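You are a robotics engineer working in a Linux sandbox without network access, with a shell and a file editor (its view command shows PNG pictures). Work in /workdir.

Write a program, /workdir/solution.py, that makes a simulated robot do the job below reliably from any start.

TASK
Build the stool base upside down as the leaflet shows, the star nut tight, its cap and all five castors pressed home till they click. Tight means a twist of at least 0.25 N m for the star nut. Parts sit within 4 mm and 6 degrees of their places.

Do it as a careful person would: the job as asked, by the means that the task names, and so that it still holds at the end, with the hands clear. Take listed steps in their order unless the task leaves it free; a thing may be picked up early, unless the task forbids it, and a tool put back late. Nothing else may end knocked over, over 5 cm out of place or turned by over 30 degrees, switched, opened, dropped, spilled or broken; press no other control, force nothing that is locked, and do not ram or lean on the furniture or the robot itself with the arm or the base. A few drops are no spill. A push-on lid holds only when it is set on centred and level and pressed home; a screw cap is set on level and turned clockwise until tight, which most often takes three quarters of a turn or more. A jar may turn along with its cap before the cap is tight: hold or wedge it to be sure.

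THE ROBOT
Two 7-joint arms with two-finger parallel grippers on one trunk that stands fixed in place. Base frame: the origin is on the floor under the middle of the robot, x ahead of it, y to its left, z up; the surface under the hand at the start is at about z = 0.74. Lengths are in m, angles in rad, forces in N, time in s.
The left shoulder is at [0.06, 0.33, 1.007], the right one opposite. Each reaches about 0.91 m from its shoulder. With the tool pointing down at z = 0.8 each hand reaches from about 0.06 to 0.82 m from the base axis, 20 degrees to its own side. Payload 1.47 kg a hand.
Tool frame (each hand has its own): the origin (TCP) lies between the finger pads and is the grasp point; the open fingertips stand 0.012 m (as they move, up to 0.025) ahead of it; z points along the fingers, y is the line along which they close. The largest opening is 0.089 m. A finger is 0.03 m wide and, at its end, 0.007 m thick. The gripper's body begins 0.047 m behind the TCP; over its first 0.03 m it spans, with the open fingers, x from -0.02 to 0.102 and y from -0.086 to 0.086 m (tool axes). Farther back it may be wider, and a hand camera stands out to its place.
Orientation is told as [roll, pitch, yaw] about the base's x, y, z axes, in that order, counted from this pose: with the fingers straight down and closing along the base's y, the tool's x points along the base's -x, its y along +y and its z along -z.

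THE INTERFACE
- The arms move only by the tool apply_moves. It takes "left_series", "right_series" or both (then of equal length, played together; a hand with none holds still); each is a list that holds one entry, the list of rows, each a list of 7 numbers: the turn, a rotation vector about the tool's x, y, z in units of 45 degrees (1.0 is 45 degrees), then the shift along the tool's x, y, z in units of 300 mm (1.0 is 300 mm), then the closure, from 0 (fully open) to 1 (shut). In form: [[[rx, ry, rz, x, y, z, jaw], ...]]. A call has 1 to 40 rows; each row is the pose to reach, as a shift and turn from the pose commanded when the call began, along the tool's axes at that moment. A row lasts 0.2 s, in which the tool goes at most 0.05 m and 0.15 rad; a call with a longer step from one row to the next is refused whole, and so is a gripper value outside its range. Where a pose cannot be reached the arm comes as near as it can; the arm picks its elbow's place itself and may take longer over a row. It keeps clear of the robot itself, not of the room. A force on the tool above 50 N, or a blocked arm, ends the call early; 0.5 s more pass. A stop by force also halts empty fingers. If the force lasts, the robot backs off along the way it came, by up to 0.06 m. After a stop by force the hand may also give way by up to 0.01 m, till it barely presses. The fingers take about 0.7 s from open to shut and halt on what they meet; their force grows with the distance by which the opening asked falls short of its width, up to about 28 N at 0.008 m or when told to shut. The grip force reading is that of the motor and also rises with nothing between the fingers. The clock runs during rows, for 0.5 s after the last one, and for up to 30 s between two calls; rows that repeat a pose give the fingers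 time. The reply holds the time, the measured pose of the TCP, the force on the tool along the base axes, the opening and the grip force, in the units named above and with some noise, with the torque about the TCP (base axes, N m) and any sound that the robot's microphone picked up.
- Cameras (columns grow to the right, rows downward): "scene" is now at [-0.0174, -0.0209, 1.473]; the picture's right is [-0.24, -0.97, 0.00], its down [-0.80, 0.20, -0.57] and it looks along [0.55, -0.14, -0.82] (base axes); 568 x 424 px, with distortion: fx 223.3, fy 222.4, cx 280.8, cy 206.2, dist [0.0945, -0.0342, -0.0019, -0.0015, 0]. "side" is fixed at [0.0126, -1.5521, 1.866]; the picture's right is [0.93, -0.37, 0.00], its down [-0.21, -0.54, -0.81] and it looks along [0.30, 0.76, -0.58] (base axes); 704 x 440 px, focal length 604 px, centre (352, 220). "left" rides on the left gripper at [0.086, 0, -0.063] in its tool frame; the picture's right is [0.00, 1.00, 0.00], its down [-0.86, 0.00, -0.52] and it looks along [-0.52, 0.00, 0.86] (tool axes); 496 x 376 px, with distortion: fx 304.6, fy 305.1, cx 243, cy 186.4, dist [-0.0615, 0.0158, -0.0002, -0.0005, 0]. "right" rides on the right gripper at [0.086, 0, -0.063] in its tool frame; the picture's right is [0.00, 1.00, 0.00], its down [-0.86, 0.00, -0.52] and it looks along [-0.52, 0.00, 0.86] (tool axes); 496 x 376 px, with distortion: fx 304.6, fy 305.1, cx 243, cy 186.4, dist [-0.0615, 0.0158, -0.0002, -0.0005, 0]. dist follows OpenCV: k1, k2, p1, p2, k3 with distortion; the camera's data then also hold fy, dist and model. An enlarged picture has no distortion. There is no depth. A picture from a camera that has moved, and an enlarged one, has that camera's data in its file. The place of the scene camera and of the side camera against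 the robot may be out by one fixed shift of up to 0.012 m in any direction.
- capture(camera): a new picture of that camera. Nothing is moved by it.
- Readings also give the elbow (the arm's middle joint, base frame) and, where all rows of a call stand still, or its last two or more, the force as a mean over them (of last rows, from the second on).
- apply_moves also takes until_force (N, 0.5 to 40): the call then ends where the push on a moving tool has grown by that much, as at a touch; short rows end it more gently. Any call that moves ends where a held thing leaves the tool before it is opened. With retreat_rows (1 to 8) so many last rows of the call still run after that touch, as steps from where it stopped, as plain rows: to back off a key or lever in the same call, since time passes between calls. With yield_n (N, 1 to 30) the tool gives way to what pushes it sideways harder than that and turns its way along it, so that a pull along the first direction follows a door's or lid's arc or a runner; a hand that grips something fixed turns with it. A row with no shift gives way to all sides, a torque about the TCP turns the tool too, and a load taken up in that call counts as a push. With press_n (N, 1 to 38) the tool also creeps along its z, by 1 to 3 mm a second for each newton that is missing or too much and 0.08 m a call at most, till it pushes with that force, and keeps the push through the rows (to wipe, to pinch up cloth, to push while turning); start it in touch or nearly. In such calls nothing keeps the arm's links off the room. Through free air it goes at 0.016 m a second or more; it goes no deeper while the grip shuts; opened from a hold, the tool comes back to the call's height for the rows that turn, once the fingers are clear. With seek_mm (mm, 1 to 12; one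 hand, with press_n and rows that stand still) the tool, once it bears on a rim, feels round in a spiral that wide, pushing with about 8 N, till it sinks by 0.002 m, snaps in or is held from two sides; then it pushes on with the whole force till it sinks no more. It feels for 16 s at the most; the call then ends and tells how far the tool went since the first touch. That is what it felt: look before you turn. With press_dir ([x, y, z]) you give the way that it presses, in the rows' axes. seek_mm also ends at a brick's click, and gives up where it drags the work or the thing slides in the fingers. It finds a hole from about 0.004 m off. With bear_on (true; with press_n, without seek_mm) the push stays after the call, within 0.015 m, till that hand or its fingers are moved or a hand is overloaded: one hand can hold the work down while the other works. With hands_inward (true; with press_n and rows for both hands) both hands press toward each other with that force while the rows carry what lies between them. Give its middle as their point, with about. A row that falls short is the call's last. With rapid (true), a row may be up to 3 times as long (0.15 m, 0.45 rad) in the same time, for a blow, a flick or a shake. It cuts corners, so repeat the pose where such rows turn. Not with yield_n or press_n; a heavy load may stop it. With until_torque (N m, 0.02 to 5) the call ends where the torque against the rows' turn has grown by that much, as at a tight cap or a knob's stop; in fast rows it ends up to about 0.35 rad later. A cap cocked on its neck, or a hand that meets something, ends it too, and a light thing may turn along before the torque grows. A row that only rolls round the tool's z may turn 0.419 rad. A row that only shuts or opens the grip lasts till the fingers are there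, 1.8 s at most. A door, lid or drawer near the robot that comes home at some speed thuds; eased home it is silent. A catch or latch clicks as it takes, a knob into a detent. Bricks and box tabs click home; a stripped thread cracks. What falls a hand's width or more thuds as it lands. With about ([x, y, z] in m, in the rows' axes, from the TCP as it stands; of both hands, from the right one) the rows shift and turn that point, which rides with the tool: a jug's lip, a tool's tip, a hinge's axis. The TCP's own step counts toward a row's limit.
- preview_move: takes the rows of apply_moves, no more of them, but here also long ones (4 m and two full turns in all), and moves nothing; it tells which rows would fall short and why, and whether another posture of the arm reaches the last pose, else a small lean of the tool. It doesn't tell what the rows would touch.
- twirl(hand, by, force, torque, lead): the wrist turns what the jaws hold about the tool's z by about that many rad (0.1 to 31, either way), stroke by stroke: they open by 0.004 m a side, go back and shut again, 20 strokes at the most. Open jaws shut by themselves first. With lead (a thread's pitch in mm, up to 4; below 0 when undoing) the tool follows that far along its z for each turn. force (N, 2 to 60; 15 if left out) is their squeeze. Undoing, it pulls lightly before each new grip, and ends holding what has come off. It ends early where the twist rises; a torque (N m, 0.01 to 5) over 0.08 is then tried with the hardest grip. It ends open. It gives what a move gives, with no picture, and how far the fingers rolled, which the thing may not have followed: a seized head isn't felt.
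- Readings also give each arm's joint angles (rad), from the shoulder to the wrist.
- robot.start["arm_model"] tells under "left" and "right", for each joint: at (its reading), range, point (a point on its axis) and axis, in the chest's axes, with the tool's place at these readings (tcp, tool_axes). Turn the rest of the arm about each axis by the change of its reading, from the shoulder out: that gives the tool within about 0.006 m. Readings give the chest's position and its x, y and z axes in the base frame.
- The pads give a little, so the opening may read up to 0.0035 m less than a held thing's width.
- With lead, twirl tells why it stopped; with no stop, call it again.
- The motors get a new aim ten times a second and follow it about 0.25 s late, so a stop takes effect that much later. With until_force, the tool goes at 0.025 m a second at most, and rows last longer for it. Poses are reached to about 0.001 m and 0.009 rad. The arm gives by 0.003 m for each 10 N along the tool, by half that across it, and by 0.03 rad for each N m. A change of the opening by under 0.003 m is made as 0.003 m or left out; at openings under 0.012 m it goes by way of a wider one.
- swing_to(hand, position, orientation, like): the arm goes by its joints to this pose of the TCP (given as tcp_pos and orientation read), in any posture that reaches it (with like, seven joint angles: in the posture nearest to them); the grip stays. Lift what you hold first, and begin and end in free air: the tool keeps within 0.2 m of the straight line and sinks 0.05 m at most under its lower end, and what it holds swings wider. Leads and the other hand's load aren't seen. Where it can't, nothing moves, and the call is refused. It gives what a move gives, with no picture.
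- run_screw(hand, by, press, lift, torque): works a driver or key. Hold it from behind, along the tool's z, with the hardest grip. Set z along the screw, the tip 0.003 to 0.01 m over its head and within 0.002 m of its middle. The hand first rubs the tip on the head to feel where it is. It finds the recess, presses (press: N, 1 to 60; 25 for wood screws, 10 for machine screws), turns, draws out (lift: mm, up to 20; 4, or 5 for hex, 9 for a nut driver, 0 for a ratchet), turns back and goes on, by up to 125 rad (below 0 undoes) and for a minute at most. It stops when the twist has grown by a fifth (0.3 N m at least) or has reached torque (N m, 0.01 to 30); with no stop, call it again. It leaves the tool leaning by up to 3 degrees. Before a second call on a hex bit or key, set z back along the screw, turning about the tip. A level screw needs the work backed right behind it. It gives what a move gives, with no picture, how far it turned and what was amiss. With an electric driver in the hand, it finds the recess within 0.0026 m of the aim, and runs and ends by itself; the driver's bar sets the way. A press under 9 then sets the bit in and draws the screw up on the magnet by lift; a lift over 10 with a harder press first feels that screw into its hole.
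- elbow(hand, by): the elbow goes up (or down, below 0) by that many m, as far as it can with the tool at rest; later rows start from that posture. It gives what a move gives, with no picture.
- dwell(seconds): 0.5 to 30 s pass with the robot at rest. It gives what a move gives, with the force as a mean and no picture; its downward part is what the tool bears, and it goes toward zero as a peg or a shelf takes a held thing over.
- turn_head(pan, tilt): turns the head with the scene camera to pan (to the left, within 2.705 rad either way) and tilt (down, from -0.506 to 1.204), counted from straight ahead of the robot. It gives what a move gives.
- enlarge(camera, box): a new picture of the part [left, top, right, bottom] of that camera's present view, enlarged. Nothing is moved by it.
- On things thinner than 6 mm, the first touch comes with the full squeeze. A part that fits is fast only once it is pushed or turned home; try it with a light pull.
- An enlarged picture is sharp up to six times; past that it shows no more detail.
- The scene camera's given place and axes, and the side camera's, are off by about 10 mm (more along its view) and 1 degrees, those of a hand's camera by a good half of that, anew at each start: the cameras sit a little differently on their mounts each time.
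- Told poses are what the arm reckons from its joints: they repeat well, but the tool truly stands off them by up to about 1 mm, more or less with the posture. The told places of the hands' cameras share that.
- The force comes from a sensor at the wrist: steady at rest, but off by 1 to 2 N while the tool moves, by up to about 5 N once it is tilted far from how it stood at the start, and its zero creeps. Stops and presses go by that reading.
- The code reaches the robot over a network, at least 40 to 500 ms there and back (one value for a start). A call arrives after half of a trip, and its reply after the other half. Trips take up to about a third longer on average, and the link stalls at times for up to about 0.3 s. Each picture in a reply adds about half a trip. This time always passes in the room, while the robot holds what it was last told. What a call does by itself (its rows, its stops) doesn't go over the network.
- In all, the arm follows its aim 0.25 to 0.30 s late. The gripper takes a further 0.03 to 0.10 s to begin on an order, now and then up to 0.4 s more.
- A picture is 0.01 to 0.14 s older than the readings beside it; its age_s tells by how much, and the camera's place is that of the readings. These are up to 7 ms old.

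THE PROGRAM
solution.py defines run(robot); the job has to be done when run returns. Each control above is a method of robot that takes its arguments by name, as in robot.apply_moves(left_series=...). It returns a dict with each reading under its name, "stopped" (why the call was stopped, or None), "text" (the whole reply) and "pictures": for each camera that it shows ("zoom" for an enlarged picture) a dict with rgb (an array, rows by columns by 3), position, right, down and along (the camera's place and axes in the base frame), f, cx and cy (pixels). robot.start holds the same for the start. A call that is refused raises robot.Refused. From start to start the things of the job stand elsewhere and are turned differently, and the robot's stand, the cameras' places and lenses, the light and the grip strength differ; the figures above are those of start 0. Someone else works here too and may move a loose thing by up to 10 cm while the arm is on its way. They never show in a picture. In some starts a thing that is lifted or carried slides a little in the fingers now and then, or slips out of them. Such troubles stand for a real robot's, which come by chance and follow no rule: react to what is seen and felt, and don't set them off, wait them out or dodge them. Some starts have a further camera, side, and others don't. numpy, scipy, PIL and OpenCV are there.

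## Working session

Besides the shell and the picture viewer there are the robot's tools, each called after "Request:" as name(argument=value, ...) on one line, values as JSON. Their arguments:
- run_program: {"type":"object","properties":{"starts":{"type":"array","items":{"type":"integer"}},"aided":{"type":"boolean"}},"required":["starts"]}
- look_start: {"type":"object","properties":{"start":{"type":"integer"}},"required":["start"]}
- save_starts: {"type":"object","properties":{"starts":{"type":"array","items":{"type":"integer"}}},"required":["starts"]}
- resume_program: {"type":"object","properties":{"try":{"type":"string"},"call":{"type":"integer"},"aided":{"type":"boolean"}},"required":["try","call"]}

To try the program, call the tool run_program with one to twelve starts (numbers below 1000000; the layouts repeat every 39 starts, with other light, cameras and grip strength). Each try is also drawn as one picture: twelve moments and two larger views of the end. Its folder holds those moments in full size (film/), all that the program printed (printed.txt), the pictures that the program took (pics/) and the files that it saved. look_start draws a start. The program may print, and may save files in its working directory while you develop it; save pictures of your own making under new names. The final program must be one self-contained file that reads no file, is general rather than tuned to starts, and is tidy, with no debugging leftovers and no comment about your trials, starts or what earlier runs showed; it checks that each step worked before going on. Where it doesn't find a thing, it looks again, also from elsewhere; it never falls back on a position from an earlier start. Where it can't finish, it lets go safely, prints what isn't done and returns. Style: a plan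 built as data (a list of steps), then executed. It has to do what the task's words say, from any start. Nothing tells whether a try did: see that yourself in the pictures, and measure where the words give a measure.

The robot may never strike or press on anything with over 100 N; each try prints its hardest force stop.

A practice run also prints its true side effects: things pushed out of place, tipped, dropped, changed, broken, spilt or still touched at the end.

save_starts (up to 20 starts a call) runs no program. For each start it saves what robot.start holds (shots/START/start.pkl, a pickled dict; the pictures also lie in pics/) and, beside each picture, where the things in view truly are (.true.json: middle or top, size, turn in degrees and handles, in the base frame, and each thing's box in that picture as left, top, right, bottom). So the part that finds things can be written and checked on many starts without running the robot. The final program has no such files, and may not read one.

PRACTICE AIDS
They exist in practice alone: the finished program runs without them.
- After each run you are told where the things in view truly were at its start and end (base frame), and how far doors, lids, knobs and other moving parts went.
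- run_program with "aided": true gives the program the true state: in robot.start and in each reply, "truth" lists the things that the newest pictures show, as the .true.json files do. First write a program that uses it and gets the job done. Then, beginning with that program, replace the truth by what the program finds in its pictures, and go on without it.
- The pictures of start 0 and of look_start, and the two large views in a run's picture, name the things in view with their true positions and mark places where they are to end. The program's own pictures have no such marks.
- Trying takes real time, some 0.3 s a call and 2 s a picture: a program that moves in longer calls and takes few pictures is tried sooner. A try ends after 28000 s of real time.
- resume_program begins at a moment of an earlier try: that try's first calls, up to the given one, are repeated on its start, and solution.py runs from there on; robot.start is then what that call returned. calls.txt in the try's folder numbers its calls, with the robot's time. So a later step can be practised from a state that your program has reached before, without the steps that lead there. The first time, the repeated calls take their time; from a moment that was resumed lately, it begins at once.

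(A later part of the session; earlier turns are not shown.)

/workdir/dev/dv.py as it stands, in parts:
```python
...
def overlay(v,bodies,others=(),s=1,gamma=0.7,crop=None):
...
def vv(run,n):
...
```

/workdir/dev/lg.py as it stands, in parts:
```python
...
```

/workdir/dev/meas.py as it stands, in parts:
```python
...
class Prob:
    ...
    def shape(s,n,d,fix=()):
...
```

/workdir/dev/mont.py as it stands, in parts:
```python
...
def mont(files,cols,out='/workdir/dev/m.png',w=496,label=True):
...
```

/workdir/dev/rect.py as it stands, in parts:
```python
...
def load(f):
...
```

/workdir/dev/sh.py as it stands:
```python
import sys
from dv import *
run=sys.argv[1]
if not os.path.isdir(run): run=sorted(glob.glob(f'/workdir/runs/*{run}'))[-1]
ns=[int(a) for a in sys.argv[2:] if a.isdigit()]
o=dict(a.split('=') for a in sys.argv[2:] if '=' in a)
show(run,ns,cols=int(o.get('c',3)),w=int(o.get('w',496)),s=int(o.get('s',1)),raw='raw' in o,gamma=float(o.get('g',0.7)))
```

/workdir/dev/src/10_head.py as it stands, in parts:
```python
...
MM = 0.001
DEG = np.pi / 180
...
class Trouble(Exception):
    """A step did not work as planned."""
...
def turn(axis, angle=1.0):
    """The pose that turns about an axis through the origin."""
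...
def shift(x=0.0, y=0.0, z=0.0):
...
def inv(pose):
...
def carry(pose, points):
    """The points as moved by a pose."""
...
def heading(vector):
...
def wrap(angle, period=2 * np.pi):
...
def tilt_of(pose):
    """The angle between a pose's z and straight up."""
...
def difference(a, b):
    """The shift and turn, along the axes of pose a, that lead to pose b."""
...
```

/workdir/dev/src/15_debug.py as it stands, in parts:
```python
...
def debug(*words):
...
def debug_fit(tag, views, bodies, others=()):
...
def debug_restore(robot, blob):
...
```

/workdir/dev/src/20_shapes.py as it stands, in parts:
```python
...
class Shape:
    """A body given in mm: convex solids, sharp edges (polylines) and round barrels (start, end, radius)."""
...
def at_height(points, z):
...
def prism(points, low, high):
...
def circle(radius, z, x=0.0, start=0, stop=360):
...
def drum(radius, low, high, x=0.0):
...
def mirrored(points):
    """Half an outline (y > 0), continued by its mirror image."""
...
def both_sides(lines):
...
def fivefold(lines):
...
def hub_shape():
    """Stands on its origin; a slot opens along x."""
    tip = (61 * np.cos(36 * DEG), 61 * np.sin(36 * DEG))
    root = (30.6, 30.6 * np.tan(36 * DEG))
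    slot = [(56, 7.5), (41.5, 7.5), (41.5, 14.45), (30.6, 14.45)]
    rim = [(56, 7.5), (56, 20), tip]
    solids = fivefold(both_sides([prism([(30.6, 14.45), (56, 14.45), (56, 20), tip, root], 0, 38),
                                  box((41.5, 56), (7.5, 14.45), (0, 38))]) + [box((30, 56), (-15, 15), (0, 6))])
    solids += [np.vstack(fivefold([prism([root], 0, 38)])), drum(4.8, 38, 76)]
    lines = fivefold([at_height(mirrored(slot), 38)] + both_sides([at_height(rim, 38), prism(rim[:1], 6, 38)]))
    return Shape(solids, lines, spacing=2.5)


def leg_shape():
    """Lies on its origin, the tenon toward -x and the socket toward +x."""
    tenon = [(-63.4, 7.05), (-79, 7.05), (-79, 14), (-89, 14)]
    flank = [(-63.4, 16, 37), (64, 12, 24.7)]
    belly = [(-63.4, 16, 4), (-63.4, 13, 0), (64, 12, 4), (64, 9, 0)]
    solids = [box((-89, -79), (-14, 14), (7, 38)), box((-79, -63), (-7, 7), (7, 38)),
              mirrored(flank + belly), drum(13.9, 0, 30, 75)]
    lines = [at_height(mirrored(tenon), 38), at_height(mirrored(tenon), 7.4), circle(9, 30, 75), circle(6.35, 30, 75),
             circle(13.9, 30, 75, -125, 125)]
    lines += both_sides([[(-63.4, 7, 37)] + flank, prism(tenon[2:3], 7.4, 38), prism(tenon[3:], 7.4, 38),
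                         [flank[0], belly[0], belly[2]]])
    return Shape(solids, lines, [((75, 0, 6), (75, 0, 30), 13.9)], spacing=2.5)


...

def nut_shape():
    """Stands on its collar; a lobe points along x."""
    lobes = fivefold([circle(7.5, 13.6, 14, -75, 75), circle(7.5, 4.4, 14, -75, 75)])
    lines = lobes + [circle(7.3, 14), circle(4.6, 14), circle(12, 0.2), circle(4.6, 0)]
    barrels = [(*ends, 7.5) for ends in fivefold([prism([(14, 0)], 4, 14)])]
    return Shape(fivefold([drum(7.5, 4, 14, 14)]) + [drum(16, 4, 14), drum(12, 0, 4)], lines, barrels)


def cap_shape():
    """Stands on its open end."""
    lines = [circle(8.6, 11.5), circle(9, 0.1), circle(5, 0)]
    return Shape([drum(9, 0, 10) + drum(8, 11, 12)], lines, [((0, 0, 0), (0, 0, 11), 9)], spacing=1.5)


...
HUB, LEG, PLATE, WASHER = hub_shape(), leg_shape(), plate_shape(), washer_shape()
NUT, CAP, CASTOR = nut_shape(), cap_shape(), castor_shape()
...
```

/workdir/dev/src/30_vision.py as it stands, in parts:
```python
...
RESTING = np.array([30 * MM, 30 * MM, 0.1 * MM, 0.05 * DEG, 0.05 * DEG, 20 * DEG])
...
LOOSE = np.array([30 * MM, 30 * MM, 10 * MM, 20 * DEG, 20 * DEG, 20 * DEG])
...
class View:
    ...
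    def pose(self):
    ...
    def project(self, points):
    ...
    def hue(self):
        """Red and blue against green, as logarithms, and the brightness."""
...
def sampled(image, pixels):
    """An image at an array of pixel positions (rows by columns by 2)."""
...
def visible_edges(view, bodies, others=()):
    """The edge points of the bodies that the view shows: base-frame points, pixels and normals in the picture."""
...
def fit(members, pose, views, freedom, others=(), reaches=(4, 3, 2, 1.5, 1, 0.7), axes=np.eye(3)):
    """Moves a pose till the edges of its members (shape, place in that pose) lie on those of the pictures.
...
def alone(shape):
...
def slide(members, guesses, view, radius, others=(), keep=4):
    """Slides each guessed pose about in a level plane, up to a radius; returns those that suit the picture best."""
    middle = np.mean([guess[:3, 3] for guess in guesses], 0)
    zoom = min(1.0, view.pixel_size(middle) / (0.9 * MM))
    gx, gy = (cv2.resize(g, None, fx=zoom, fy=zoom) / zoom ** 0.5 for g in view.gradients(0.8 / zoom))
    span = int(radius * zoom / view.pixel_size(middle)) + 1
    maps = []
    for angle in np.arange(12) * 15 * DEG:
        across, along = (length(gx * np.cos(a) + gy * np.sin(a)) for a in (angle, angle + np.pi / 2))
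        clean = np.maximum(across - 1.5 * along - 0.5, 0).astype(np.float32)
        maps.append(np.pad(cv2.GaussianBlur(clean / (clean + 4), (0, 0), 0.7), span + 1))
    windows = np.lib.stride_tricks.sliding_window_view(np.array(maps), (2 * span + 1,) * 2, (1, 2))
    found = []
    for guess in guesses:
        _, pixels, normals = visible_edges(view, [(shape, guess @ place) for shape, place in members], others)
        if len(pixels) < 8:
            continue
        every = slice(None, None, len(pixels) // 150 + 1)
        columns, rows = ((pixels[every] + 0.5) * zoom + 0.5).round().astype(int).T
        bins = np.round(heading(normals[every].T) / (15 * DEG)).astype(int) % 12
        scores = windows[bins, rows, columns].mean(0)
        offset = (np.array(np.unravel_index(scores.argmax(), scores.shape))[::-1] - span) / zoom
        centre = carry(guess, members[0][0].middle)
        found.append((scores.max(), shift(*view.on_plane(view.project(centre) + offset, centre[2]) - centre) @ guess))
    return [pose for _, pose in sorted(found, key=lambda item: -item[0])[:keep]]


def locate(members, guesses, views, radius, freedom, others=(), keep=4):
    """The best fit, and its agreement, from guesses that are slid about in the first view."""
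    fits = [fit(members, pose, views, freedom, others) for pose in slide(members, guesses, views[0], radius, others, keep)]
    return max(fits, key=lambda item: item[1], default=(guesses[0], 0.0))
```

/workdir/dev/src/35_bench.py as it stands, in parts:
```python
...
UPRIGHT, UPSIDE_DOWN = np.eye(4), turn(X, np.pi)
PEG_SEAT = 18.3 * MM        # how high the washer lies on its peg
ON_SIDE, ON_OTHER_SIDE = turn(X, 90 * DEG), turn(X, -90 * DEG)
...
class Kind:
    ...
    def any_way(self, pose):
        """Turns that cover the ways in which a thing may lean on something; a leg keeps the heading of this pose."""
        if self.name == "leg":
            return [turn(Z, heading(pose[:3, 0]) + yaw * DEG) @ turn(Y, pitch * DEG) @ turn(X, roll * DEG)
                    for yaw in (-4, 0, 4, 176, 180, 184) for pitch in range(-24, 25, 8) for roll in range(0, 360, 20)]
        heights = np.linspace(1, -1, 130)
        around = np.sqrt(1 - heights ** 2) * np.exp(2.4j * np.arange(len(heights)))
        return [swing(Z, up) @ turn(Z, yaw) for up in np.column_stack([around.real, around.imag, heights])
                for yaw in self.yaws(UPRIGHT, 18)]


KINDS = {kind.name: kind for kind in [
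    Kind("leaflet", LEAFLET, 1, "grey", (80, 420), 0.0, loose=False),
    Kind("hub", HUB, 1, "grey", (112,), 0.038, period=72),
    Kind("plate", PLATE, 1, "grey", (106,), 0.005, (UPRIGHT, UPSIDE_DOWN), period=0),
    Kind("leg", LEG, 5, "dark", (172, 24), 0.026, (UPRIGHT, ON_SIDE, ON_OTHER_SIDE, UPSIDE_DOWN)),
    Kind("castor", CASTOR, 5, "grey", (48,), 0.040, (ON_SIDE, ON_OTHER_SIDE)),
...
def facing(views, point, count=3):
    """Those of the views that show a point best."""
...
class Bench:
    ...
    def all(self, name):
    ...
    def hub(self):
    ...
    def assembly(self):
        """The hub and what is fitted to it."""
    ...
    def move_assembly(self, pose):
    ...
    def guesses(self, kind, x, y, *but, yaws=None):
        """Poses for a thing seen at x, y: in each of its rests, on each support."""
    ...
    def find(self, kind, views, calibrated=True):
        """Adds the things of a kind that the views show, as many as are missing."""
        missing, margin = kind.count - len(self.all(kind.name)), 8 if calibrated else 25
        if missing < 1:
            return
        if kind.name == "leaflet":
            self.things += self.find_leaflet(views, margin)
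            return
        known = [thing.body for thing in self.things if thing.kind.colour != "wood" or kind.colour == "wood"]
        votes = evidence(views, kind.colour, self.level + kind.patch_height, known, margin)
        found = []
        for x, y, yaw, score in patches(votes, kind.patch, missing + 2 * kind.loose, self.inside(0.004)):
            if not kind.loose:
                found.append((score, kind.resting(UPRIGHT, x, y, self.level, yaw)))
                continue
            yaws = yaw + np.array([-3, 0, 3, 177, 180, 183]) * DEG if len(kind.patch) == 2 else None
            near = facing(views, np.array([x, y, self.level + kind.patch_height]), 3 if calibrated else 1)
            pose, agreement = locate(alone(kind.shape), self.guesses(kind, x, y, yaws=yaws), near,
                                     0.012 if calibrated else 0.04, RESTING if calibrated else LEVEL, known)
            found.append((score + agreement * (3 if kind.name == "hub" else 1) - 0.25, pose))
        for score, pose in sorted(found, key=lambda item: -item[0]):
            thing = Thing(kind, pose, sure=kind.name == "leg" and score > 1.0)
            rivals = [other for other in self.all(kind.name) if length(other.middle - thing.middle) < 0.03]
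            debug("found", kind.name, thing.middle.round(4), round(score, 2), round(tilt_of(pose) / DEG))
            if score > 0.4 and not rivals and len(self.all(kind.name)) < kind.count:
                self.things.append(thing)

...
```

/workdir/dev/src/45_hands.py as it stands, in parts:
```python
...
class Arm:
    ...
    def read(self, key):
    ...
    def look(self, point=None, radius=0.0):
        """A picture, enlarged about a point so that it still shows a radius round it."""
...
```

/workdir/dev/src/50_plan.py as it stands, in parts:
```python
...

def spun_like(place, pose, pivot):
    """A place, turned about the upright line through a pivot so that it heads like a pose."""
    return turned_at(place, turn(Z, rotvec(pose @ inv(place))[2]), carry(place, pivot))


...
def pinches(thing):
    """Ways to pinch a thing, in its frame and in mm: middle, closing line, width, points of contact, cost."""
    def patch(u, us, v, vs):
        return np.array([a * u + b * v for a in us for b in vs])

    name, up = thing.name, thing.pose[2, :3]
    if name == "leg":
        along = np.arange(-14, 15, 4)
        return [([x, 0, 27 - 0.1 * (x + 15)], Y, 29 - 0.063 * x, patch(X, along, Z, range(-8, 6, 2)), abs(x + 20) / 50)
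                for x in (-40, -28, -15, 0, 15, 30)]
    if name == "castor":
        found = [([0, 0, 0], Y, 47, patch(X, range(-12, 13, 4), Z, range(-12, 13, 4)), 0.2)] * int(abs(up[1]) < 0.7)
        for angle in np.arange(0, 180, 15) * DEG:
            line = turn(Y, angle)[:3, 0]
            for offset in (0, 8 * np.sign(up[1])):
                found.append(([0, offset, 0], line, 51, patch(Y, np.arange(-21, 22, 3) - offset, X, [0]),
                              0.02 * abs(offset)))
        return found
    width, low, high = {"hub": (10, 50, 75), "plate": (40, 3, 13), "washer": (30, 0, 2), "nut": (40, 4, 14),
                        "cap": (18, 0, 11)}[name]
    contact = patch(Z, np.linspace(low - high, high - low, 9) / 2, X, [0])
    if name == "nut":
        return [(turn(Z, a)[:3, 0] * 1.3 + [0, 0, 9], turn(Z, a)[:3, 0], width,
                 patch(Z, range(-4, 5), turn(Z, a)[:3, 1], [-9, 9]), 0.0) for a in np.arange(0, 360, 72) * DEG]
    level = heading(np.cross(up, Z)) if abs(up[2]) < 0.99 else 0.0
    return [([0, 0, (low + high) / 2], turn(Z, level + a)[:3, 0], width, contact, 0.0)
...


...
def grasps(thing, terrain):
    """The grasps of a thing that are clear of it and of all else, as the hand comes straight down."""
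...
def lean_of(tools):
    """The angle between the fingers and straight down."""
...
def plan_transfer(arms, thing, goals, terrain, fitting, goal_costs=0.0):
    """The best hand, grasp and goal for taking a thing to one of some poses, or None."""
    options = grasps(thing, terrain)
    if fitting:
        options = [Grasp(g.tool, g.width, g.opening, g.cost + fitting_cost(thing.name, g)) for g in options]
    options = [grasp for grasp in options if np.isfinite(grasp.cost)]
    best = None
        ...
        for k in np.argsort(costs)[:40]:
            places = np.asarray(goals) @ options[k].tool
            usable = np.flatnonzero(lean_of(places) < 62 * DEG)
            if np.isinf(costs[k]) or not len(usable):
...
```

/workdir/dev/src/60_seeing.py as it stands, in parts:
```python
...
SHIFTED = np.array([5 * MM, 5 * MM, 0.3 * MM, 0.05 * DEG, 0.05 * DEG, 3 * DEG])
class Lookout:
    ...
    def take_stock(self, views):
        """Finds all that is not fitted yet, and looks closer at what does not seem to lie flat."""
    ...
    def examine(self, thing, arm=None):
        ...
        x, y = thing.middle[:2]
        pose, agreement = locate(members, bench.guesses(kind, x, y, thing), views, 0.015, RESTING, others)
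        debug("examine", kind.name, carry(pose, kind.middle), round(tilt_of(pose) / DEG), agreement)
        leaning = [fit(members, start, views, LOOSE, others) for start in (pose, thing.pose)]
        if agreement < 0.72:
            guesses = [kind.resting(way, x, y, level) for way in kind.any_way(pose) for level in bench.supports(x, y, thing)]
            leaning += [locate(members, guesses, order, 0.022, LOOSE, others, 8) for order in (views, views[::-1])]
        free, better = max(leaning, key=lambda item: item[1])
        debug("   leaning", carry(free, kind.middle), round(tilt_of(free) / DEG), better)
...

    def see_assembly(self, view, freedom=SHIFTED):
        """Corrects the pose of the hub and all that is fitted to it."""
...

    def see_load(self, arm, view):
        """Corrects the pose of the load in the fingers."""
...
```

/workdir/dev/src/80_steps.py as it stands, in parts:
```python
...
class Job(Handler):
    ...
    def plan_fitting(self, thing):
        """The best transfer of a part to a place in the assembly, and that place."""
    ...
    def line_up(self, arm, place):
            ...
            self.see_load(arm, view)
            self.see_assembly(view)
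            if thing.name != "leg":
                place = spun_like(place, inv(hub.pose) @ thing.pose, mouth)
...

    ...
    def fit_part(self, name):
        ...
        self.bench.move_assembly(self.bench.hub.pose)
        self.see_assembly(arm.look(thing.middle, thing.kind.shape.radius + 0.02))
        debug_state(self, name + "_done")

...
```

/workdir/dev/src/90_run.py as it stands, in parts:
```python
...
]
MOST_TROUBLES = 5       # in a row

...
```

```bash
cd /workdir/dev; W=170 python3 lg.py 010_start8 112 285 | grep -v -e ^found -e ^load -e ^assembly -e '^line up' -e 'until_force.: 6'
```

```text
examine leg [0.5101 0.1623 0.7589] 0 0.731
 leaning [0.5101 0.1624 0.759 ] 0 0.7359
plan leg [0.5101 0.1623 0.7589] 0.1337
pick leg right cost 0.1337 lean 0.002963 0.006446 open 0.04394 [-0.015 0. 0.0397]
hover [-0.41 -0.18 0.32 0.03 -0.14 0.69] 0.8733
TROUBLE drop the five legs into the hub the fingers did not close on the leg
resurvey [ 0.7 0.5 0.1 0.4 -0. 0.3] 0.6374
STATE 145 drop_the_five_le real 236
plan leg [0.5689 0.2233 0.7589] 2.221
pick leg right cost 2.221 lean 15 15 open 0.04476 [-0.0197 0. 0.0422]
hover [-1.36 0.57 0.35 0.03 0. 1.39] 0.8352
#162 t=332.4 r apply {'until_force': 4} [0.5693 -0.0353 0.7761] F [0.6 -0.3 -0.9] M [0.12 0.11 -0.02] gap 0.0305 27.6 stopped in row 19 (right hand): far along as the too
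short 0.0005481
STATE 163 leg_in real 285
STATE 166 leg_done real 289
STATE 166 drop_the_five_le real 289
plan leg [0.6886 0.1681 0.759 ] 0.1336
pick leg left cost 0.1336 lean 0.01324 0.0003083 open 0.04394 [-0.015 0. 0.0397]
hover [-0.46 -0.26 0.26 0.01 -0.1 -0.36] 0.8531
#185 t=373.7 l apply {'until_force': 4} [0.4562 0.1112 0.7804] F [0.2 0.1 -0.5] M [-0.09 0.02 -0.03] gap 0.03 27.5 stopped in row 19 (left hand): far along as the tool go
short 0.000511
STATE 186 leg_in real 332
STATE 189 leg_done real 337
STATE 189 drop_the_five_le real 337
plan leg [0.3926 0.3823 0.7589] None
plan leg [0.5873 0.4773 0.759 ] 0.1331
pick leg left cost 0.1331 lean 0.001207 0.0001001 open 0.04394 [-0.015 0. 0.0397]
hover [-0.9 -0.21 0.48 -0. -0.23 2.12] 0.8445
#210 t=414.1 l apply {'until_force': 4} [0.5718 0.151 0.7797] F [0.3 -0.9 0.1] M [-0.14 0.07 -0.01] gap 0.03 27.4 stopped in row 19 (left hand): far along as the tool got
short 0.0007444
STATE 211 leg_in real 382
STATE 214 leg_done real 385
STATE 214 drop_the_five_le real 385
plan leg [0.3926 0.3823 0.7589] None
aside leg [0.3926 0.3823 0.7589] -> [0.466 0.382 0.7589] 180
pick leg left cost 8.241 lean 0.001211 180 open 0.04394 [-0.015 0. -0.0103]
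hover [ 0.38 -0.46 0. -0.02 -0.1 -1.1 ] 0.6411
#229 t=451.7 l apply {'until_force': 4} [0.4581 0.3706 0.7731] F [0.4 -0.1 -1.0] M [-0.01 0.07 -0.02] gap 0.0297 28.2
#230 t=453.9 l apply {'until_force': 3} [0.4585 0.3709 0.7667] F [0.5 -0.1 -0.3] M [0.0 0.06 -0.01] gap 0.0297 28.4 stopped in row 7 (left hand): far along as the tool go
plan leg [0.466 0.382 0.7589] None
examine leg [0.4678 0.3873 0.7559] 90 0.4351
 leaning [0.4663 0.3826 0.7597] 0 0.8371
plan leg [0.4663 0.3826 0.7597] 0.2843
pick leg left cost 0.2843 lean 0.3933 0.1142 open 0.04394 [-0.0151 0. 0.0396]
hover [-0.28 -0.04 -0.1 0.03 0.01 -1.33] 0.8586
#258 t=513.8 l apply {'until_force': 4} [0.6447 0.051 0.7806] F [0.6 0.0 -0.4] M [-0.02 0.07 -0.03] gap 0.03 27.9 stopped in row 19 (left hand): far along as the tool got
short 0.000497
STATE 259 leg_in real 503
STATE 262 leg_done real 507
STATE 262 lay_the_clamp_pl real 507
plan plate [ 0.685 -0.4124 0.7464] 0.7362
examine plate [ 0.684 -0.4121 0.7464] 0 0.7662
 leaning [ 0.6839 -0.4123 0.7462] 0 0.7891
plan plate [ 0.684 -0.4121 0.7464] 0.7364
pick plate right cost 0.7364 lean 0.01686 0 open 0.054 [0. 0. 0.0284]
hover [-0.1 -0.09 -0.25 0.07 0.04 1.31] 0.7907
```

```bash
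cd /workdir/dev; W=170 python3 lg.py 010_start8 112 146 | grep -e 'found leg' -e plan;  W=170 python3 lg.py 010_start8 272 330 | grep -v -e ^found | head -50; python3 sh.py 010_start8 $(grep -B1 '^load' ../runs/010_start8/log.txt | grep -o '#2[7-9][0-9]' | tr -d '#') $(grep -B1 -e '^examine washer' -e '^examine nut' ../runs/010_start8/log.txt | grep -o '#[0-9]*' | tr -d '#' | head -2)
```

```text
plan leg [0.5101 0.1623 0.7589] 0.1337
found leg [0.3926 0.3823 0.7589] 1.41 180
found leg [0.6886 0.1681 0.759 ] 1.35 0
found leg [0.5873 0.4773 0.759 ] 1.17 0
found leg [0.5689 0.2233 0.7589] 1.16 0
found leg [0.9225 0.6663 0.7559] 0.38 90
found leg [ 0.7442 -0.0532 0.7589] 0.32 180
plan leg [0.5689 0.2233 0.7589] 2.221
examine plate [ 0.684 -0.4121 0.7464] 0 0.7662
 leaning [ 0.6839 -0.4123 0.7462] 0 0.7891
plan plate [ 0.684 -0.4121 0.7464] 0.7364
pick plate right cost 0.7364 lean 0.01686 0 open 0.054 [0. 0. 0.0284]
hover [-0.1 -0.09 -0.25 0.07 0.04 1.31] 0.7907
#278 t=548.9 r apply {'until_force': 6} [0.6839 -0.4125 0.768] F [-0.1 0.1 -0.2] M [0.0 -0.01 0.0] gap 0.0535 0.1
load [-0.85 -0.3 -0.45 -3.54 4.16 -0.98] 0.7484
load [ 0.62 0.1 0.08 4.01 -9.53 5.45] 0.7247
assembly [ 1.03 -2.06 -0.44 -0.25 0.06 -6.82] 0.5551
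line up [-0.99 0.19 13.86] [-0.23 0.83 0. ]
load [-0.04 0.01 -0.02 -0.34 3.89 0.98] 0.7313
assembly [-0.19 0.56 -0.19 -0.12 0.03 0.65] 0.5505
line up [0.17 0.27 6.57] [-0.03 -0.22 -0. ]
load [-0.01 0.01 -0.01 0.04 0.05 -0.44] 0.7362
assembly [-0.01 -0.22 -0.1 -0.09 0.08 -0.2 ] 0.5538
line up [ 0.24 0.36 -0.39] [-0.02 -0.2 0. ]
#290 t=570.2 r apply {'until_force': 4} [0.5411 0.051 0.8064] F [0.3 0.1 -2.3] M [0.03 0.0 0.01] gap 0.0395 28.1 stopped in row 22 (right hand): far along as the tool got
short 0.0008056
STATE 291 plate_in real 579
assembly [-0.58 0.08 0.02 0.07 0.02 -0.74] 0.5871
STATE 294 plate_done real 584
STATE 294 lay_the_washer_o real 584
plan washer [0.7557 0.3704 0.7592] None
examine washer [0.7554 0.3703 0.7593] 0 0.7613
 leaning [0.7553 0.3702 0.7596] 1 0.7825
plan washer [0.7554 0.3703 0.7593] None
examine nut [0.665 0.3319 0.747 ] 0 0.3913
 leaning [0.6652 0.3319 0.7477] 2 0.4689
aside nut [0.6652 0.3319 0.7477] -> [0.59 0.336 0.7469] 0
pick nut left cost 0.971 lean 17.14 15 open 0.054 [ 0.0023 -0.0013 0.0291]
hover [-0.86 -0.14 0.34 0.14 -0.03 3.08] 0.5354
#318 t=626.6 l apply {'until_force': 6} [0.6602 0.3274 0.7698] F [0.0 0.2 0.3] M [-0.05 0.01 -0.01] gap 0.054 0.1
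load [ 0.56 1.3 0.37 16.45 22.27 29.08] 0.5387
load [ -0.07 0.25 0.35 5.39 -11.85 6.93] 0.617
#326 t=642.1 l apply {'until_force': 4} [0.5934 0.336 0.7773] F [0.1 0.2 0.0] M [-0.05 0.01 0.0] gap 0.042 27.7
#327 t=644.5 l apply {'until_force': 3} [0.5945 0.3347 0.7706] F [-0.1 0.2 0.6] M [-0.04 -0.01 -0.02] gap 0.042 27.9 stopped in row 8 (left hand): far along as the tool g
plan washer [0.7554 0.3703 0.7593] None
TROUBLE lay the washer on the plate there is no way to take hold of the washer
```

View /workdir/dev/m.png

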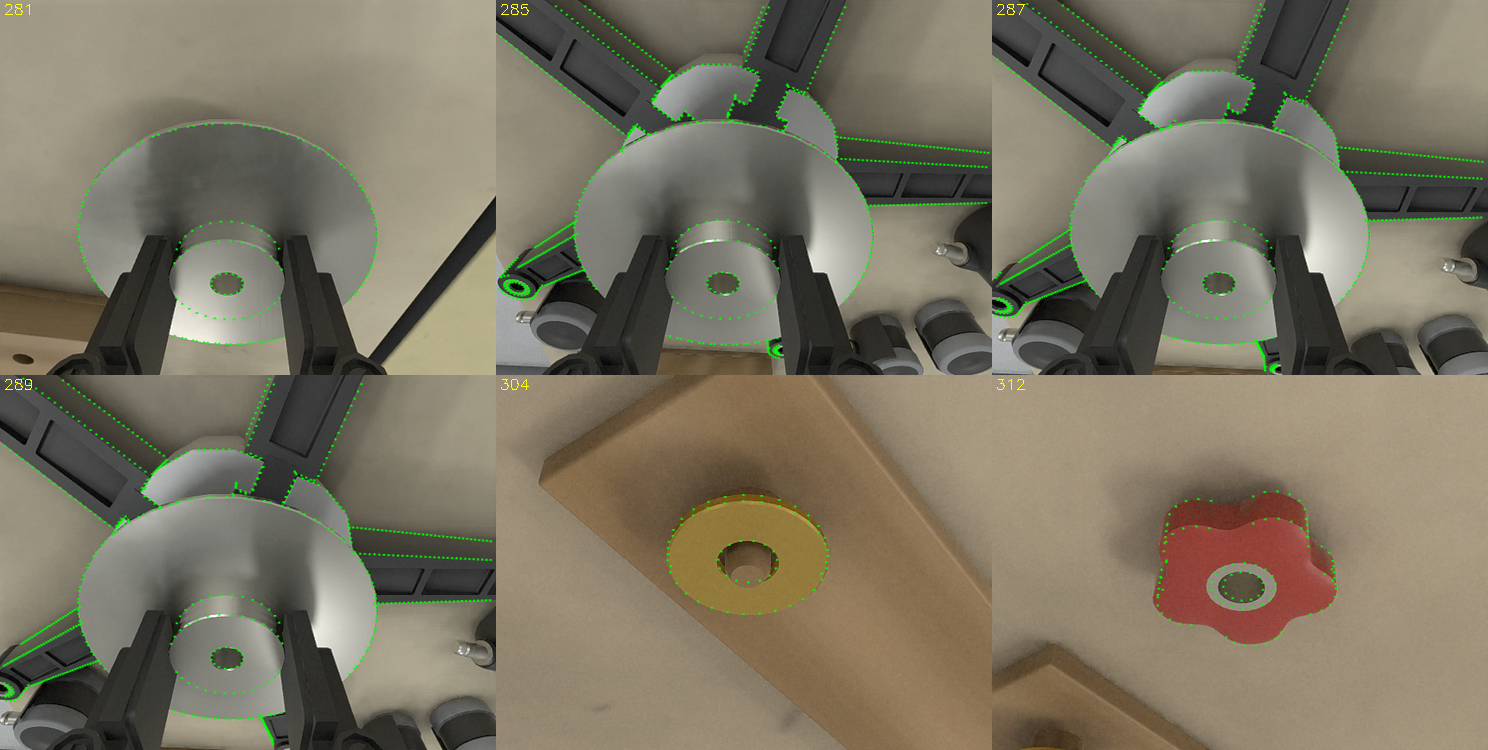

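```bash
cd /workdir/dev; cat > t.py <<'EOF'
from dv import *
run='/workdir/runs/010_start8'
def body(n,tag): 
    z=pickle.load(open(f'{run}/f{n:04d}_{tag}.pkl','rb')); return z['bodies'][0][1]
def rect(v,pose,z,half=(30,30),s=8,c=(0,0)):
    g=np.stack(np.meshgrid(np.arange(-half[0],half[0],1/s)+c[0],np.arange(-half[1],half[1],1/s)+c[1]),-1)
    zz=z(g) if callable(z) else np.full(g.shape[:2],z)
    im=sampled(v.rgb,v.project(carry(pose,np.dstack([g,zz])*MM)))[:,:,::-1]
    im=(255*(im/255)**0.6).astype(np.uint8).copy()
    for k in range(-half[0],half[0],10): cv2.line(im,((k+half[0])*s,0),((k+half[0])*s,8),(0,255,255),1)
    for k in range(-half[1],half[1],10): cv2.line(im,(0,(k+half[1])*s),(8,(k+half[1])*s),(0,255,255),1)
    return im
ns=sorted(int(os.path.basename(f)[1:5]) for f in glob.glob(run+'/f03[01]*_exam.pkl'));print(ns)
P=body(312,'exam');P=shift(*P[:2,3],0.74)@turn(Z,heading(P[:3,0]))
ims=[rect(vv(run,n),P,14) for n in ns[-2:]]
# radial profile of the red region at top height
for n in ns[-2:]:
    v=vv(run,n); hue,_=v.hue(); red=(hue-v.lens.bench_hue)[...,0].astype(np.float32)
    th=np.arange(0,360,6)*DEG; r=np.arange(10,30,0.05)
    pts=np.stack([np.outer(np.cos(th),r),np.outer(np.sin(th),r),np.full((len(th),len(r)),14)],-1)*MM
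    val=sampled(red,v.project(carry(P,pts))); rr=r[(val>0.4).sum(1).clip(0,len(r)-1)]
    print(n,carry(inv(P),v.pose[:3,3]).round(3),rr.round(1).tolist())
v=vv(run,294);ims.append(overlay(v,[],s=1))
v=vv(run,320) if os.path.exists(run+'/v0320.pkl') else vv(run,321);ims.append(overlay(v,[]))
mont(ims,2,w=640)
L=body(169,'hover') if os.path.exists(run+'/f0169_hover.pkl') else None
f=sorted(glob.glob(run+'/f01[67]*_hover.pkl'))[0];n=int(os.path.basename(f)[1:5]);L=body(n,'hover')
im=rect(vv(run,n),L,lambda g:37-(g[...,0]+63.4)*12.3/127.4,(100,20),6)
m=cv2.imread('m.png');im=np.pad(im,((0,0),(0,m.shape[1]-im.shape[1]),(0,0)));cv2.imwrite('m.png',np.vstack([m,im]))
EOF
python3 t.py
```

```text
[300, 304, 308, 312]
308 [0.001 0.004 0.178] [22.1, 22.0, 21.3, 20.1, 18.6, 17.4, 17.1, 17.7, 18.9, 20.2, 21.2, 21.6, 21.7, 21.6, 21.1, 19.9, 18.5, 17.3, 16.8, 17.3, 18.4, 19.9, 21.0, 21.6, 21.7, 21.6, 21.2, 20.2, 18.8, 17.6, 17.0, 17.3, 18.5, 20.0, 21.2, 21.8, 22.0, 22.0, 21.6, 20.5, 19.2, 18.0, 17.4, 17.7, 18.9, 20.4, 21.6, 22.2, 22.3, 22.2, 21.7, 20.6, 19.1, 17.9, 17.5, 18.0, 19.2, 20.6, 21.6, 22.1]
312 [-0.12   0.02   0.126] [21.5, 21.3, 20.8, 19.6, 18.3, 17.1, 16.6, 16.9, 18.0, 19.6, 20.8, 21.5, 21.7, 21.6, 21.3, 21.0, 21.1, 21.4, 21.5, 20.8, 20.5, 20.8, 21.6, 23.9, 26.9, 28.1, 28.6, 28.2, 26.3, 24.9, 24.7, 25.7, 27.2, 27.8, 27.3, 26.1, 24.1, 22.7, 21.9, 20.7, 19.2, 18.4, 18.7, 19.2, 19.8, 20.7, 21.6, 22.0, 22.0, 21.7, 21.0, 19.7, 18.2, 17.1, 16.8, 17.4, 18.5, 19.9, 20.9, 21.4]
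```

View /workdir/dev/m.png

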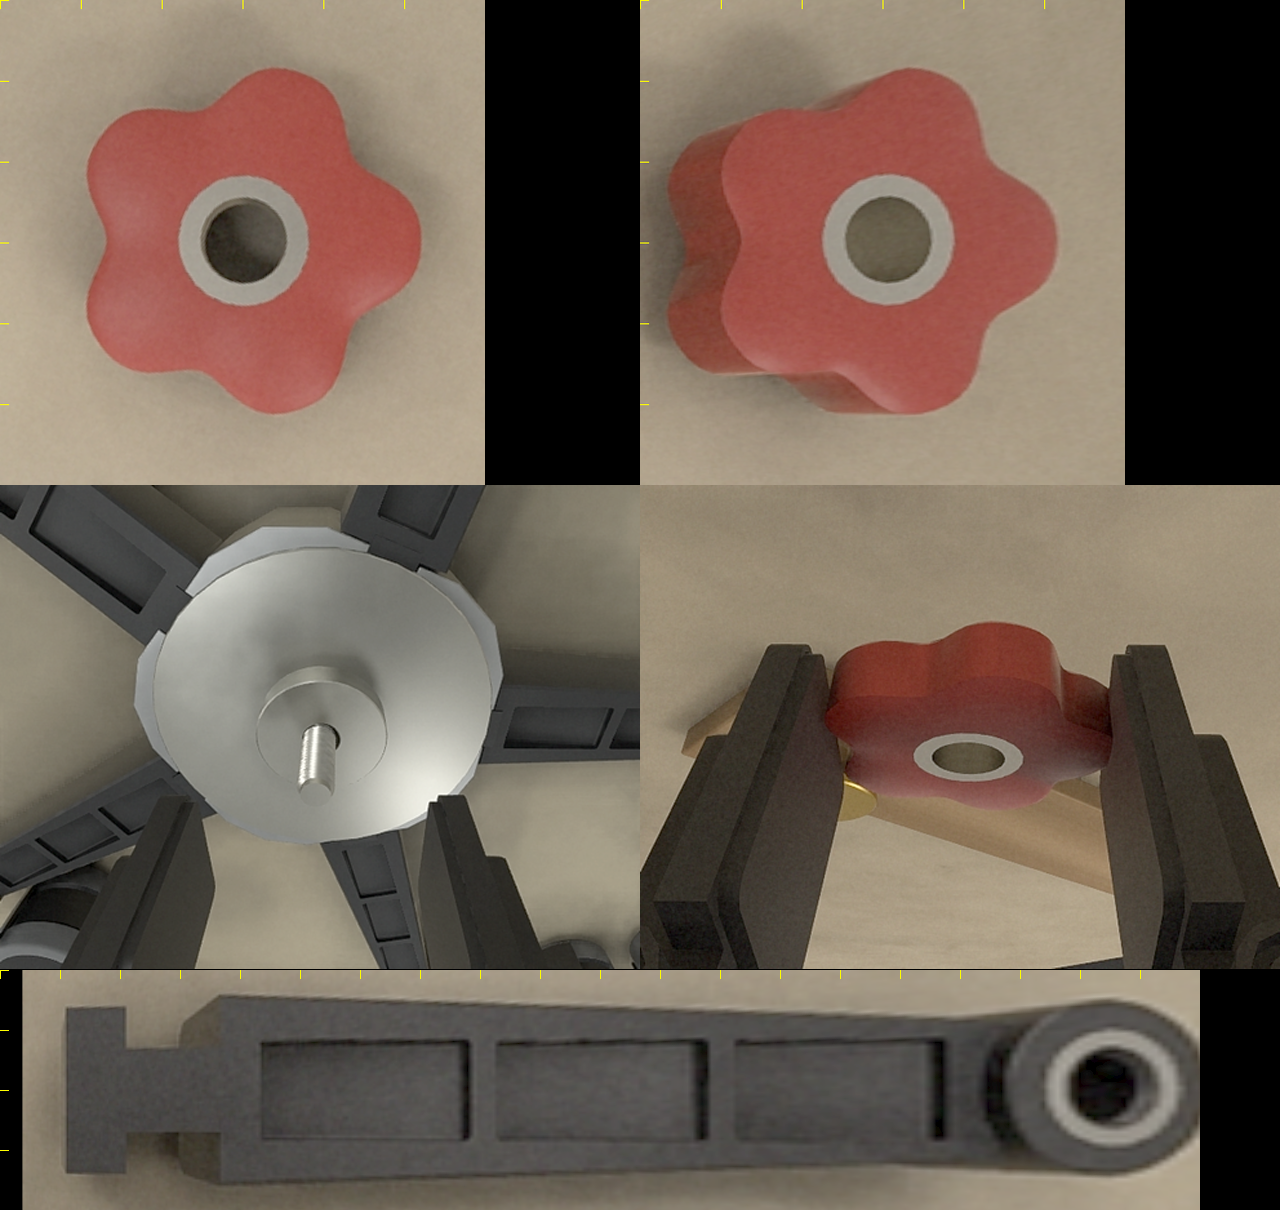

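```bash
cd /workdir/dev; python3 - <<'EOF'
s=open('src/20_shapes.py').read()
i=s.index('def nut_shape');j=s.index('def cap_shape')
s=s[:i]+'''def nut_shape():
    """Stands on its collar; a lobe points along x."""
    angles = np.arange(0, 361, 6)
    radii = np.interp(np.abs(wrap(angles, 72)), np.arange(0, 37, 6), [21.9, 21.8, 21.3, 20.1, 18.8, 17.6, 17.15])
    rim = np.column_stack([radii * np.cos(angles * DEG), radii * np.sin(angles * DEG)])
    lobe = prism([*rim[:6], *rim[-6:], (0, 0)], 6, 14)
    lines = [at_height(rim, 14), at_height(rim, 6), circle(8, 14), circle(5.3, 14), circle(5.3, 0)]
    return Shape(fivefold([lobe]) + [drum(17, 6, 14), drum(11, 0, 6)], lines)


'''+s[j:]
s=s.replace('''    return Shape(solids, lines, spacing=2.5)


def leg_shape''','''    return Shape(solids, lines + [circle(4.7, 76)], [((0, 0, 54), (0, 0, 75), 4.9)], spacing=2.5)


def leg_shape''')
s=s.replace('''    lines += both_sides([[(-63.4, 7, 37)]''','''    lines += [[(x, y, 30.88 - 0.0965 * x) for x, y in mirrored([(a, 8.2), (b, 8.2)]) + [(a, 8.2)]]
              for a, b in ((-56.5, -21.7), (-17.3, 18), (22.3, 57.5))]
    lines += both_sides([[(-63.4, 7, 37)]''')
open('src/20_shapes.py','w').write(s)
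EOF
cat > t.py <<'EOF'
from dv import *
run='/workdir/runs/010_start8'
def body(n,tag): 
    z=pickle.load(open(f'{run}/f{n:04d}_{tag}.pkl','rb')); return z['bodies'][0][1]
ims=[]
P=body(312,'exam');vs=[vv(run,308),vv(run,312)]
P,a=fit(alone(NUT),P,vs,LOOSE);print(a,P[:3,3],tilt_of(P)/DEG);ims+=[overlay(v,[(NUT,P)]) for v in vs]
z=pickle.load(open(f'{run}/f0294_base.pkl','rb'));bs=[(KINDS[a].shape,p) for a,p in z['bodies']]
H=bs[0][1];core=[(s,inv(H)@p) for s,p in bs if s is not LEG];legs=[b for b in bs if b[0] is LEG]
v=vv(run,294);H2,a=fit(core,H,[v],SHIFTED,legs);print(a,difference(H,H2)*1000);ims.append(overlay(v,[(s,H2@p) for s,p in core],legs))
for n in (285,287,289):
    z=pickle.load(open(f'{run}/f{n:04d}_base.pkl','rb'));bs=[(KINDS[a].shape,p) for a,p in z['bodies']];ot=[(KINDS[a].shape,p) for a,p in z['others']]
    H=bs[0][1];legs=[b for b in bs if b[0] is LEG];v=vv(run,n)
    H2,a=fit(alone(HUB),H,[v],SHIFTED,legs+ot);print(n,a,H2[:3,3],difference(H,H2)*1000)
ims.append(overlay(v,[(HUB,H2)],legs+ot))
st=pickle.load(open(glob.glob(run+'/s0145*')[0],'rb'))
job=debug_restore(None,st);b=job.bench
ns=[int(os.path.basename(f)[1:5]) for f in sorted(glob.glob(run+'/v*.pkl'))];ns=[n for n in ns if n<=145][-8:]
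views=[vv(run,n) for n in ns]
job.take_stock(views)
for t in b.all('leg')[1:3]:
    v=facing(views,t.middle)[0];ims.append(overlay(v,[t.body],s=3,crop=1.2))
mont(ims,3)
EOF
python3 t.py
```

```text
0.7414756379002626 [0.66580421 0.3321576  0.73958553] 0.6247529188640136
0.6178640711976716 [0.16626741 0.16393604 0.25741982 0.04553233 0.0597722  1.31521883]
285 0.9563214703695098 [0.54070881 0.05147652 0.73991977] [-0.17451511  0.285544    0.03665076 -0.01084463 -0.01484776 -0.41771092]
287 0.9570820449786174 [0.54062124 0.05113304 0.73976049] [-0.1127595   0.05329534  0.06223403 -0.02549209 -0.00668851  2.29896258]
289 0.9389415993690509 [0.54067854 0.05135283 0.73975472] [-0.0207238   0.05979394  0.15246802 -0.05081961 -0.02857766  0.39424522]
found plate [ 0.685  -0.4124  0.7464] 1.36 0
found plate [ 0.4217 -0.0823  0.7464] 0.38 0
found plate [ 0.7372 -0.1151  0.7464] 0.36 180
found leg [0.3926 0.3823 0.7589] 1.41 180
found leg [0.6885 0.1681 0.759 ] 1.25 0
found leg [0.5872 0.4772 0.759 ] 1.13 0
found leg [0.5688 0.2234 0.7589] 1.1 0
found leg [0.9225 0.6663 0.7559] 0.38 90
found leg [ 0.7442 -0.0532  0.7589] 0.32 180
found castor [ 0.4823 -0.4356  0.7636] 1.13 90
found castor [0.7459 0.0007 0.7636] 1.1 90
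found castor [ 0.42   -0.0973  0.7636] 1.05 90
found castor [ 0.7014 -0.137   0.7636] 1 90
found castor [ 0.758  -0.1091  0.7636] 0.95 90
found castor [0.8261 0.6528 0.7635] 0.57 90
found castor [0.5672 0.6474 0.7635] 0.55 90
found nut [0.6657 0.3322 0.7468] 1.18 0
found washer [0.7557 0.3704 0.7592] 1.43 0
found washer [0.7664 0.1277 0.7409] 0.48 0
found cap [0.7586 0.1299 0.7459] 1.44 0
found block [ 0.498  -0.278   0.7539] 0.87 0
found peg board [0.748  0.434  0.7439] 0.88 0
```

View /workdir/dev/m.png

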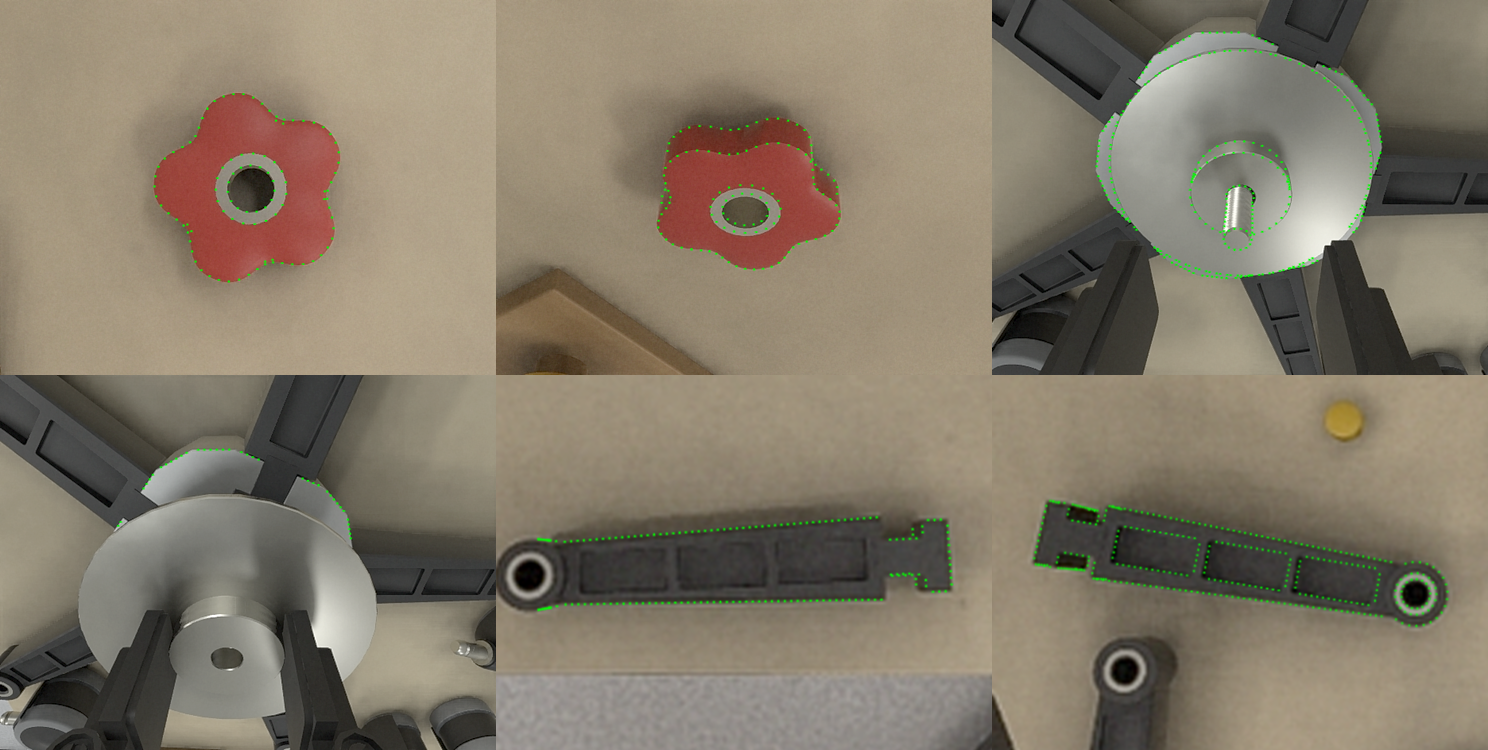

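```bash
cd /workdir/dev; python3 - <<'EOF'
s=open('src/30_vision.py').read()
s=s.replace("found.append((scores.max(), shift(","found.append(((scores.max() - 0.1) * len(pixels) ** 0.4, shift(")
i=s.index('def locate(')
s=s[:i]+'''def best_of(fits, members, views, others=()):
    """Of several fits (pose, agreement), the one that explains the most edges."""
    def merit(pose, agreement):
        bodies = [(shape, pose @ place) for shape, place in members]
        return (agreement - 0.3) * sum(len(visible_edges(view, bodies, others)[0]) for view in views) ** 0.6

    return max(fits, key=lambda item: merit(*item))


def locate(members, guesses, views, radius, freedom, others=(), keep=4):
    """The best fit, and its agreement, from guesses that are slid about in the first view."""
    fits = [fit(members, pose, views, freedom, others) for pose in slide(members, guesses, views[0], radius, others, keep)]
    return best_of(fits, members, views, others) if fits else (guesses[0], 0.0)


'''
open('src/30_vision.py','w').write(s)

s=open('src/60_seeing.py').read()
i=s.index('    def see_assembly');j=s.index('    def see_load')
s=s[:i]+'''    def see_core(self, view):
        """Corrects the pose of the base by its hub and what lies on the stud."""
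        bench = self.bench
        core = [thing for thing in bench.assembly() if thing.name not in ("leg", "castor")]
        members, others = [(thing.kind.shape, thing.place) for thing in core], bench.bodies(*core)
        pose, agreement = fit(members, bench.hub.pose, [view], SHIFTED, others)
        debug("core", (difference(bench.hub.pose, pose) * 1000).round(2), agreement)
        debug_fit("base", [view], [(s, pose @ p) for s, p in members], others)
        if agreement < 0.4:
            raise Trouble("the base is not where it was seen")
        bench.move_assembly(pose)

    def see_leg(self, leg, views, freedom=SHIFTED):
        """Corrects the place of a fitted leg, which has some play in its slot."""
        bench = self.bench
        pose, agreement = fit(alone(LEG), leg.pose, views, freedom, bench.bodies(leg))
        debug("leg", (difference(leg.pose, pose) * 1000).round(2), agreement)
        debug_fit("leg", views, [(LEG, pose)], bench.bodies(leg))
        if agreement < 0.35:
            raise Trouble("a leg is not where it was fitted")
        leg.pose, leg.place = pose, inv(bench.hub.pose) @ pose

'''+s[j:]
s=s.replace('''        pose, agreement = locate(members, bench.guesses(kind, x, y, thing), views, 0.015, RESTING, others)
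''','''        yaws = heading(thing.pose[:3, 0]) + LEG_YAWS if kind.name == "leg" else None
        pose, agreement = locate(members, bench.guesses(kind, x, y, thing, yaws=yaws), views, 0.015, RESTING, others)
''')
s=s.replace("free, better = max(leaning, key=lambda item: item[1])","free, better = best_of(leaning, members, views, others)")
s=s.replace("if agreement < 0.72:","if agreement < 0.62:")
open('src/60_seeing.py','w').write(s)
s=open('src/35_bench.py').read()
s=s.replace("yaws = yaw + np.array([-3, 0, 3, 177, 180, 183]) * DEG if len(kind.patch) == 2 else None","yaws = yaw + LEG_YAWS if kind.name == \"leg\" else None")
s=s.replace("PEG_SEAT =","LEG_YAWS = np.add.outer([0, 180], [-4, -2, 0, 2, 4]).ravel() * DEG\nPEG_SEAT =")
s=s.replace('''            return [turn(Z, heading(pose[:3, 0]) + yaw * DEG) @ turn(Y, pitch * DEG) @ turn(X, roll * DEG)
                    for yaw in (-4, 0, 4, 176, 180, 184) for''','''            return [turn(Z, heading(pose[:3, 0]) + yaw) @ turn(Y, pitch * DEG) @ turn(X, roll * DEG)
                    for yaw in LEG_YAWS[::2] for''')
open('src/35_bench.py','w').write(s)

s=open('src/50_plan.py').read()
s=s.replace('''"nut": (40, 4, 14),''','''"nut": (42, 6, 14),''').replace("turn(Z, a)[:3, 0] * 1.3 + [0, 0, 9]","turn(Z, a)[:3, 0] * 1.1 + [0, 0, 10]")
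s=s.replace('''def spun_like''','''WASHER_DROP = 4 * MM        # the fingertips reach under the washer, so it is let go this high over its seat


def spun_like''')
s=s.replace('''            places = np.asarray(goals) @ options[k].tool
''','''            places = np.asarray(goals) @ options[k].tool
''')
s=s.replace('''    options = grasps(thing, terrain)
    if fitting:''','''    options = grasps(thing, terrain)
    goals = shift(z=WASHER_DROP * (thing.name == "washer")) @ np.asarray(goals)
    if fitting:''').replace("places = np.asarray(goals) @ options[k].tool","places = goals @ options[k].tool")
open('src/50_plan.py','w').write(s)

s=open('src/80_steps.py').read()
s=s.replace('''            self.see_assembly(view)
''','''            self.see_core(view)
''').replace('''        self.see_assembly(arm.look(thing.middle, thing.kind.shape.radius + 0.02))
''','''        view = arm.look(thing.middle, thing.kind.shape.radius + 0.02)
        self.see_leg(thing, [view]) if name == "leg" else self.see_core(view)
''')
open('src/80_steps.py','w').write(s)
s=open('src/90_run.py').read()
s=s.replace("MOST_TROUBLES = 5 ","MOST_TROUBLES = 1 ")
open('src/90_run.py','w').write(s)
EOF
python3 t.py | grep -e 'found leg'; cat > t2.py <<'EOF'
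from dv import *
run='/workdir/runs/010_start8'
job=debug_restore(None,pickle.load(open(glob.glob(run+'/s0294_lay*')[0],'rb')));b=job.bench
for n in ('washer','nut','cap','castor'):
    for t in b.all(n):
        t0=time.time();r=job.plan_fitting(t)
        if r: debug(r[0].arm.name,carry(inv(r[0].grasp.tool),np.zeros(3)),lean_of(r[0].grasp.tool)/DEG,lean_of(t.pose@r[0].grasp.tool)/DEG,r[0].grasp.opening,time.time()-t0)
EOF
python3 t2.py
```

```text
found leg [0.3924 0.3833 0.7589] 1.31 0
found leg [0.6885 0.1681 0.759 ] 1.25 0
found leg [0.5872 0.4772 0.759 ] 1.13 0
found leg [0.5688 0.2234 0.7589] 1.1 0
found leg [0.9192 0.6603 0.7589] 0.36 180
found leg [ 0.7449 -0.0651  0.7559] 0.28 90
plan washer [0.7557 0.3704 0.7592] None
plan nut [0.6659 0.3324 0.7469] 0.04663
left [-0.      0.0011  0.0257] 0 0.002631 0.056 1.168
plan cap [0.7586 0.1299 0.7459] 2.734
left [-0.0134  0.      0.0268] 15 15 0.032 1.77
plan castor [ 0.4823 -0.4356  0.7636] 2.574
right [0.     0.     0.0055] 44.99 45 0.065 4.763
plan castor [0.7459 0.0007 0.7636] None
plan castor [ 0.42   -0.0973  0.7636] 3.845
right [0.0177 0.     0.0261] 45 45 0.065 4.766
plan castor [ 0.7014 -0.137   0.7636] None
plan castor [ 0.758  -0.1091  0.7636] None
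```

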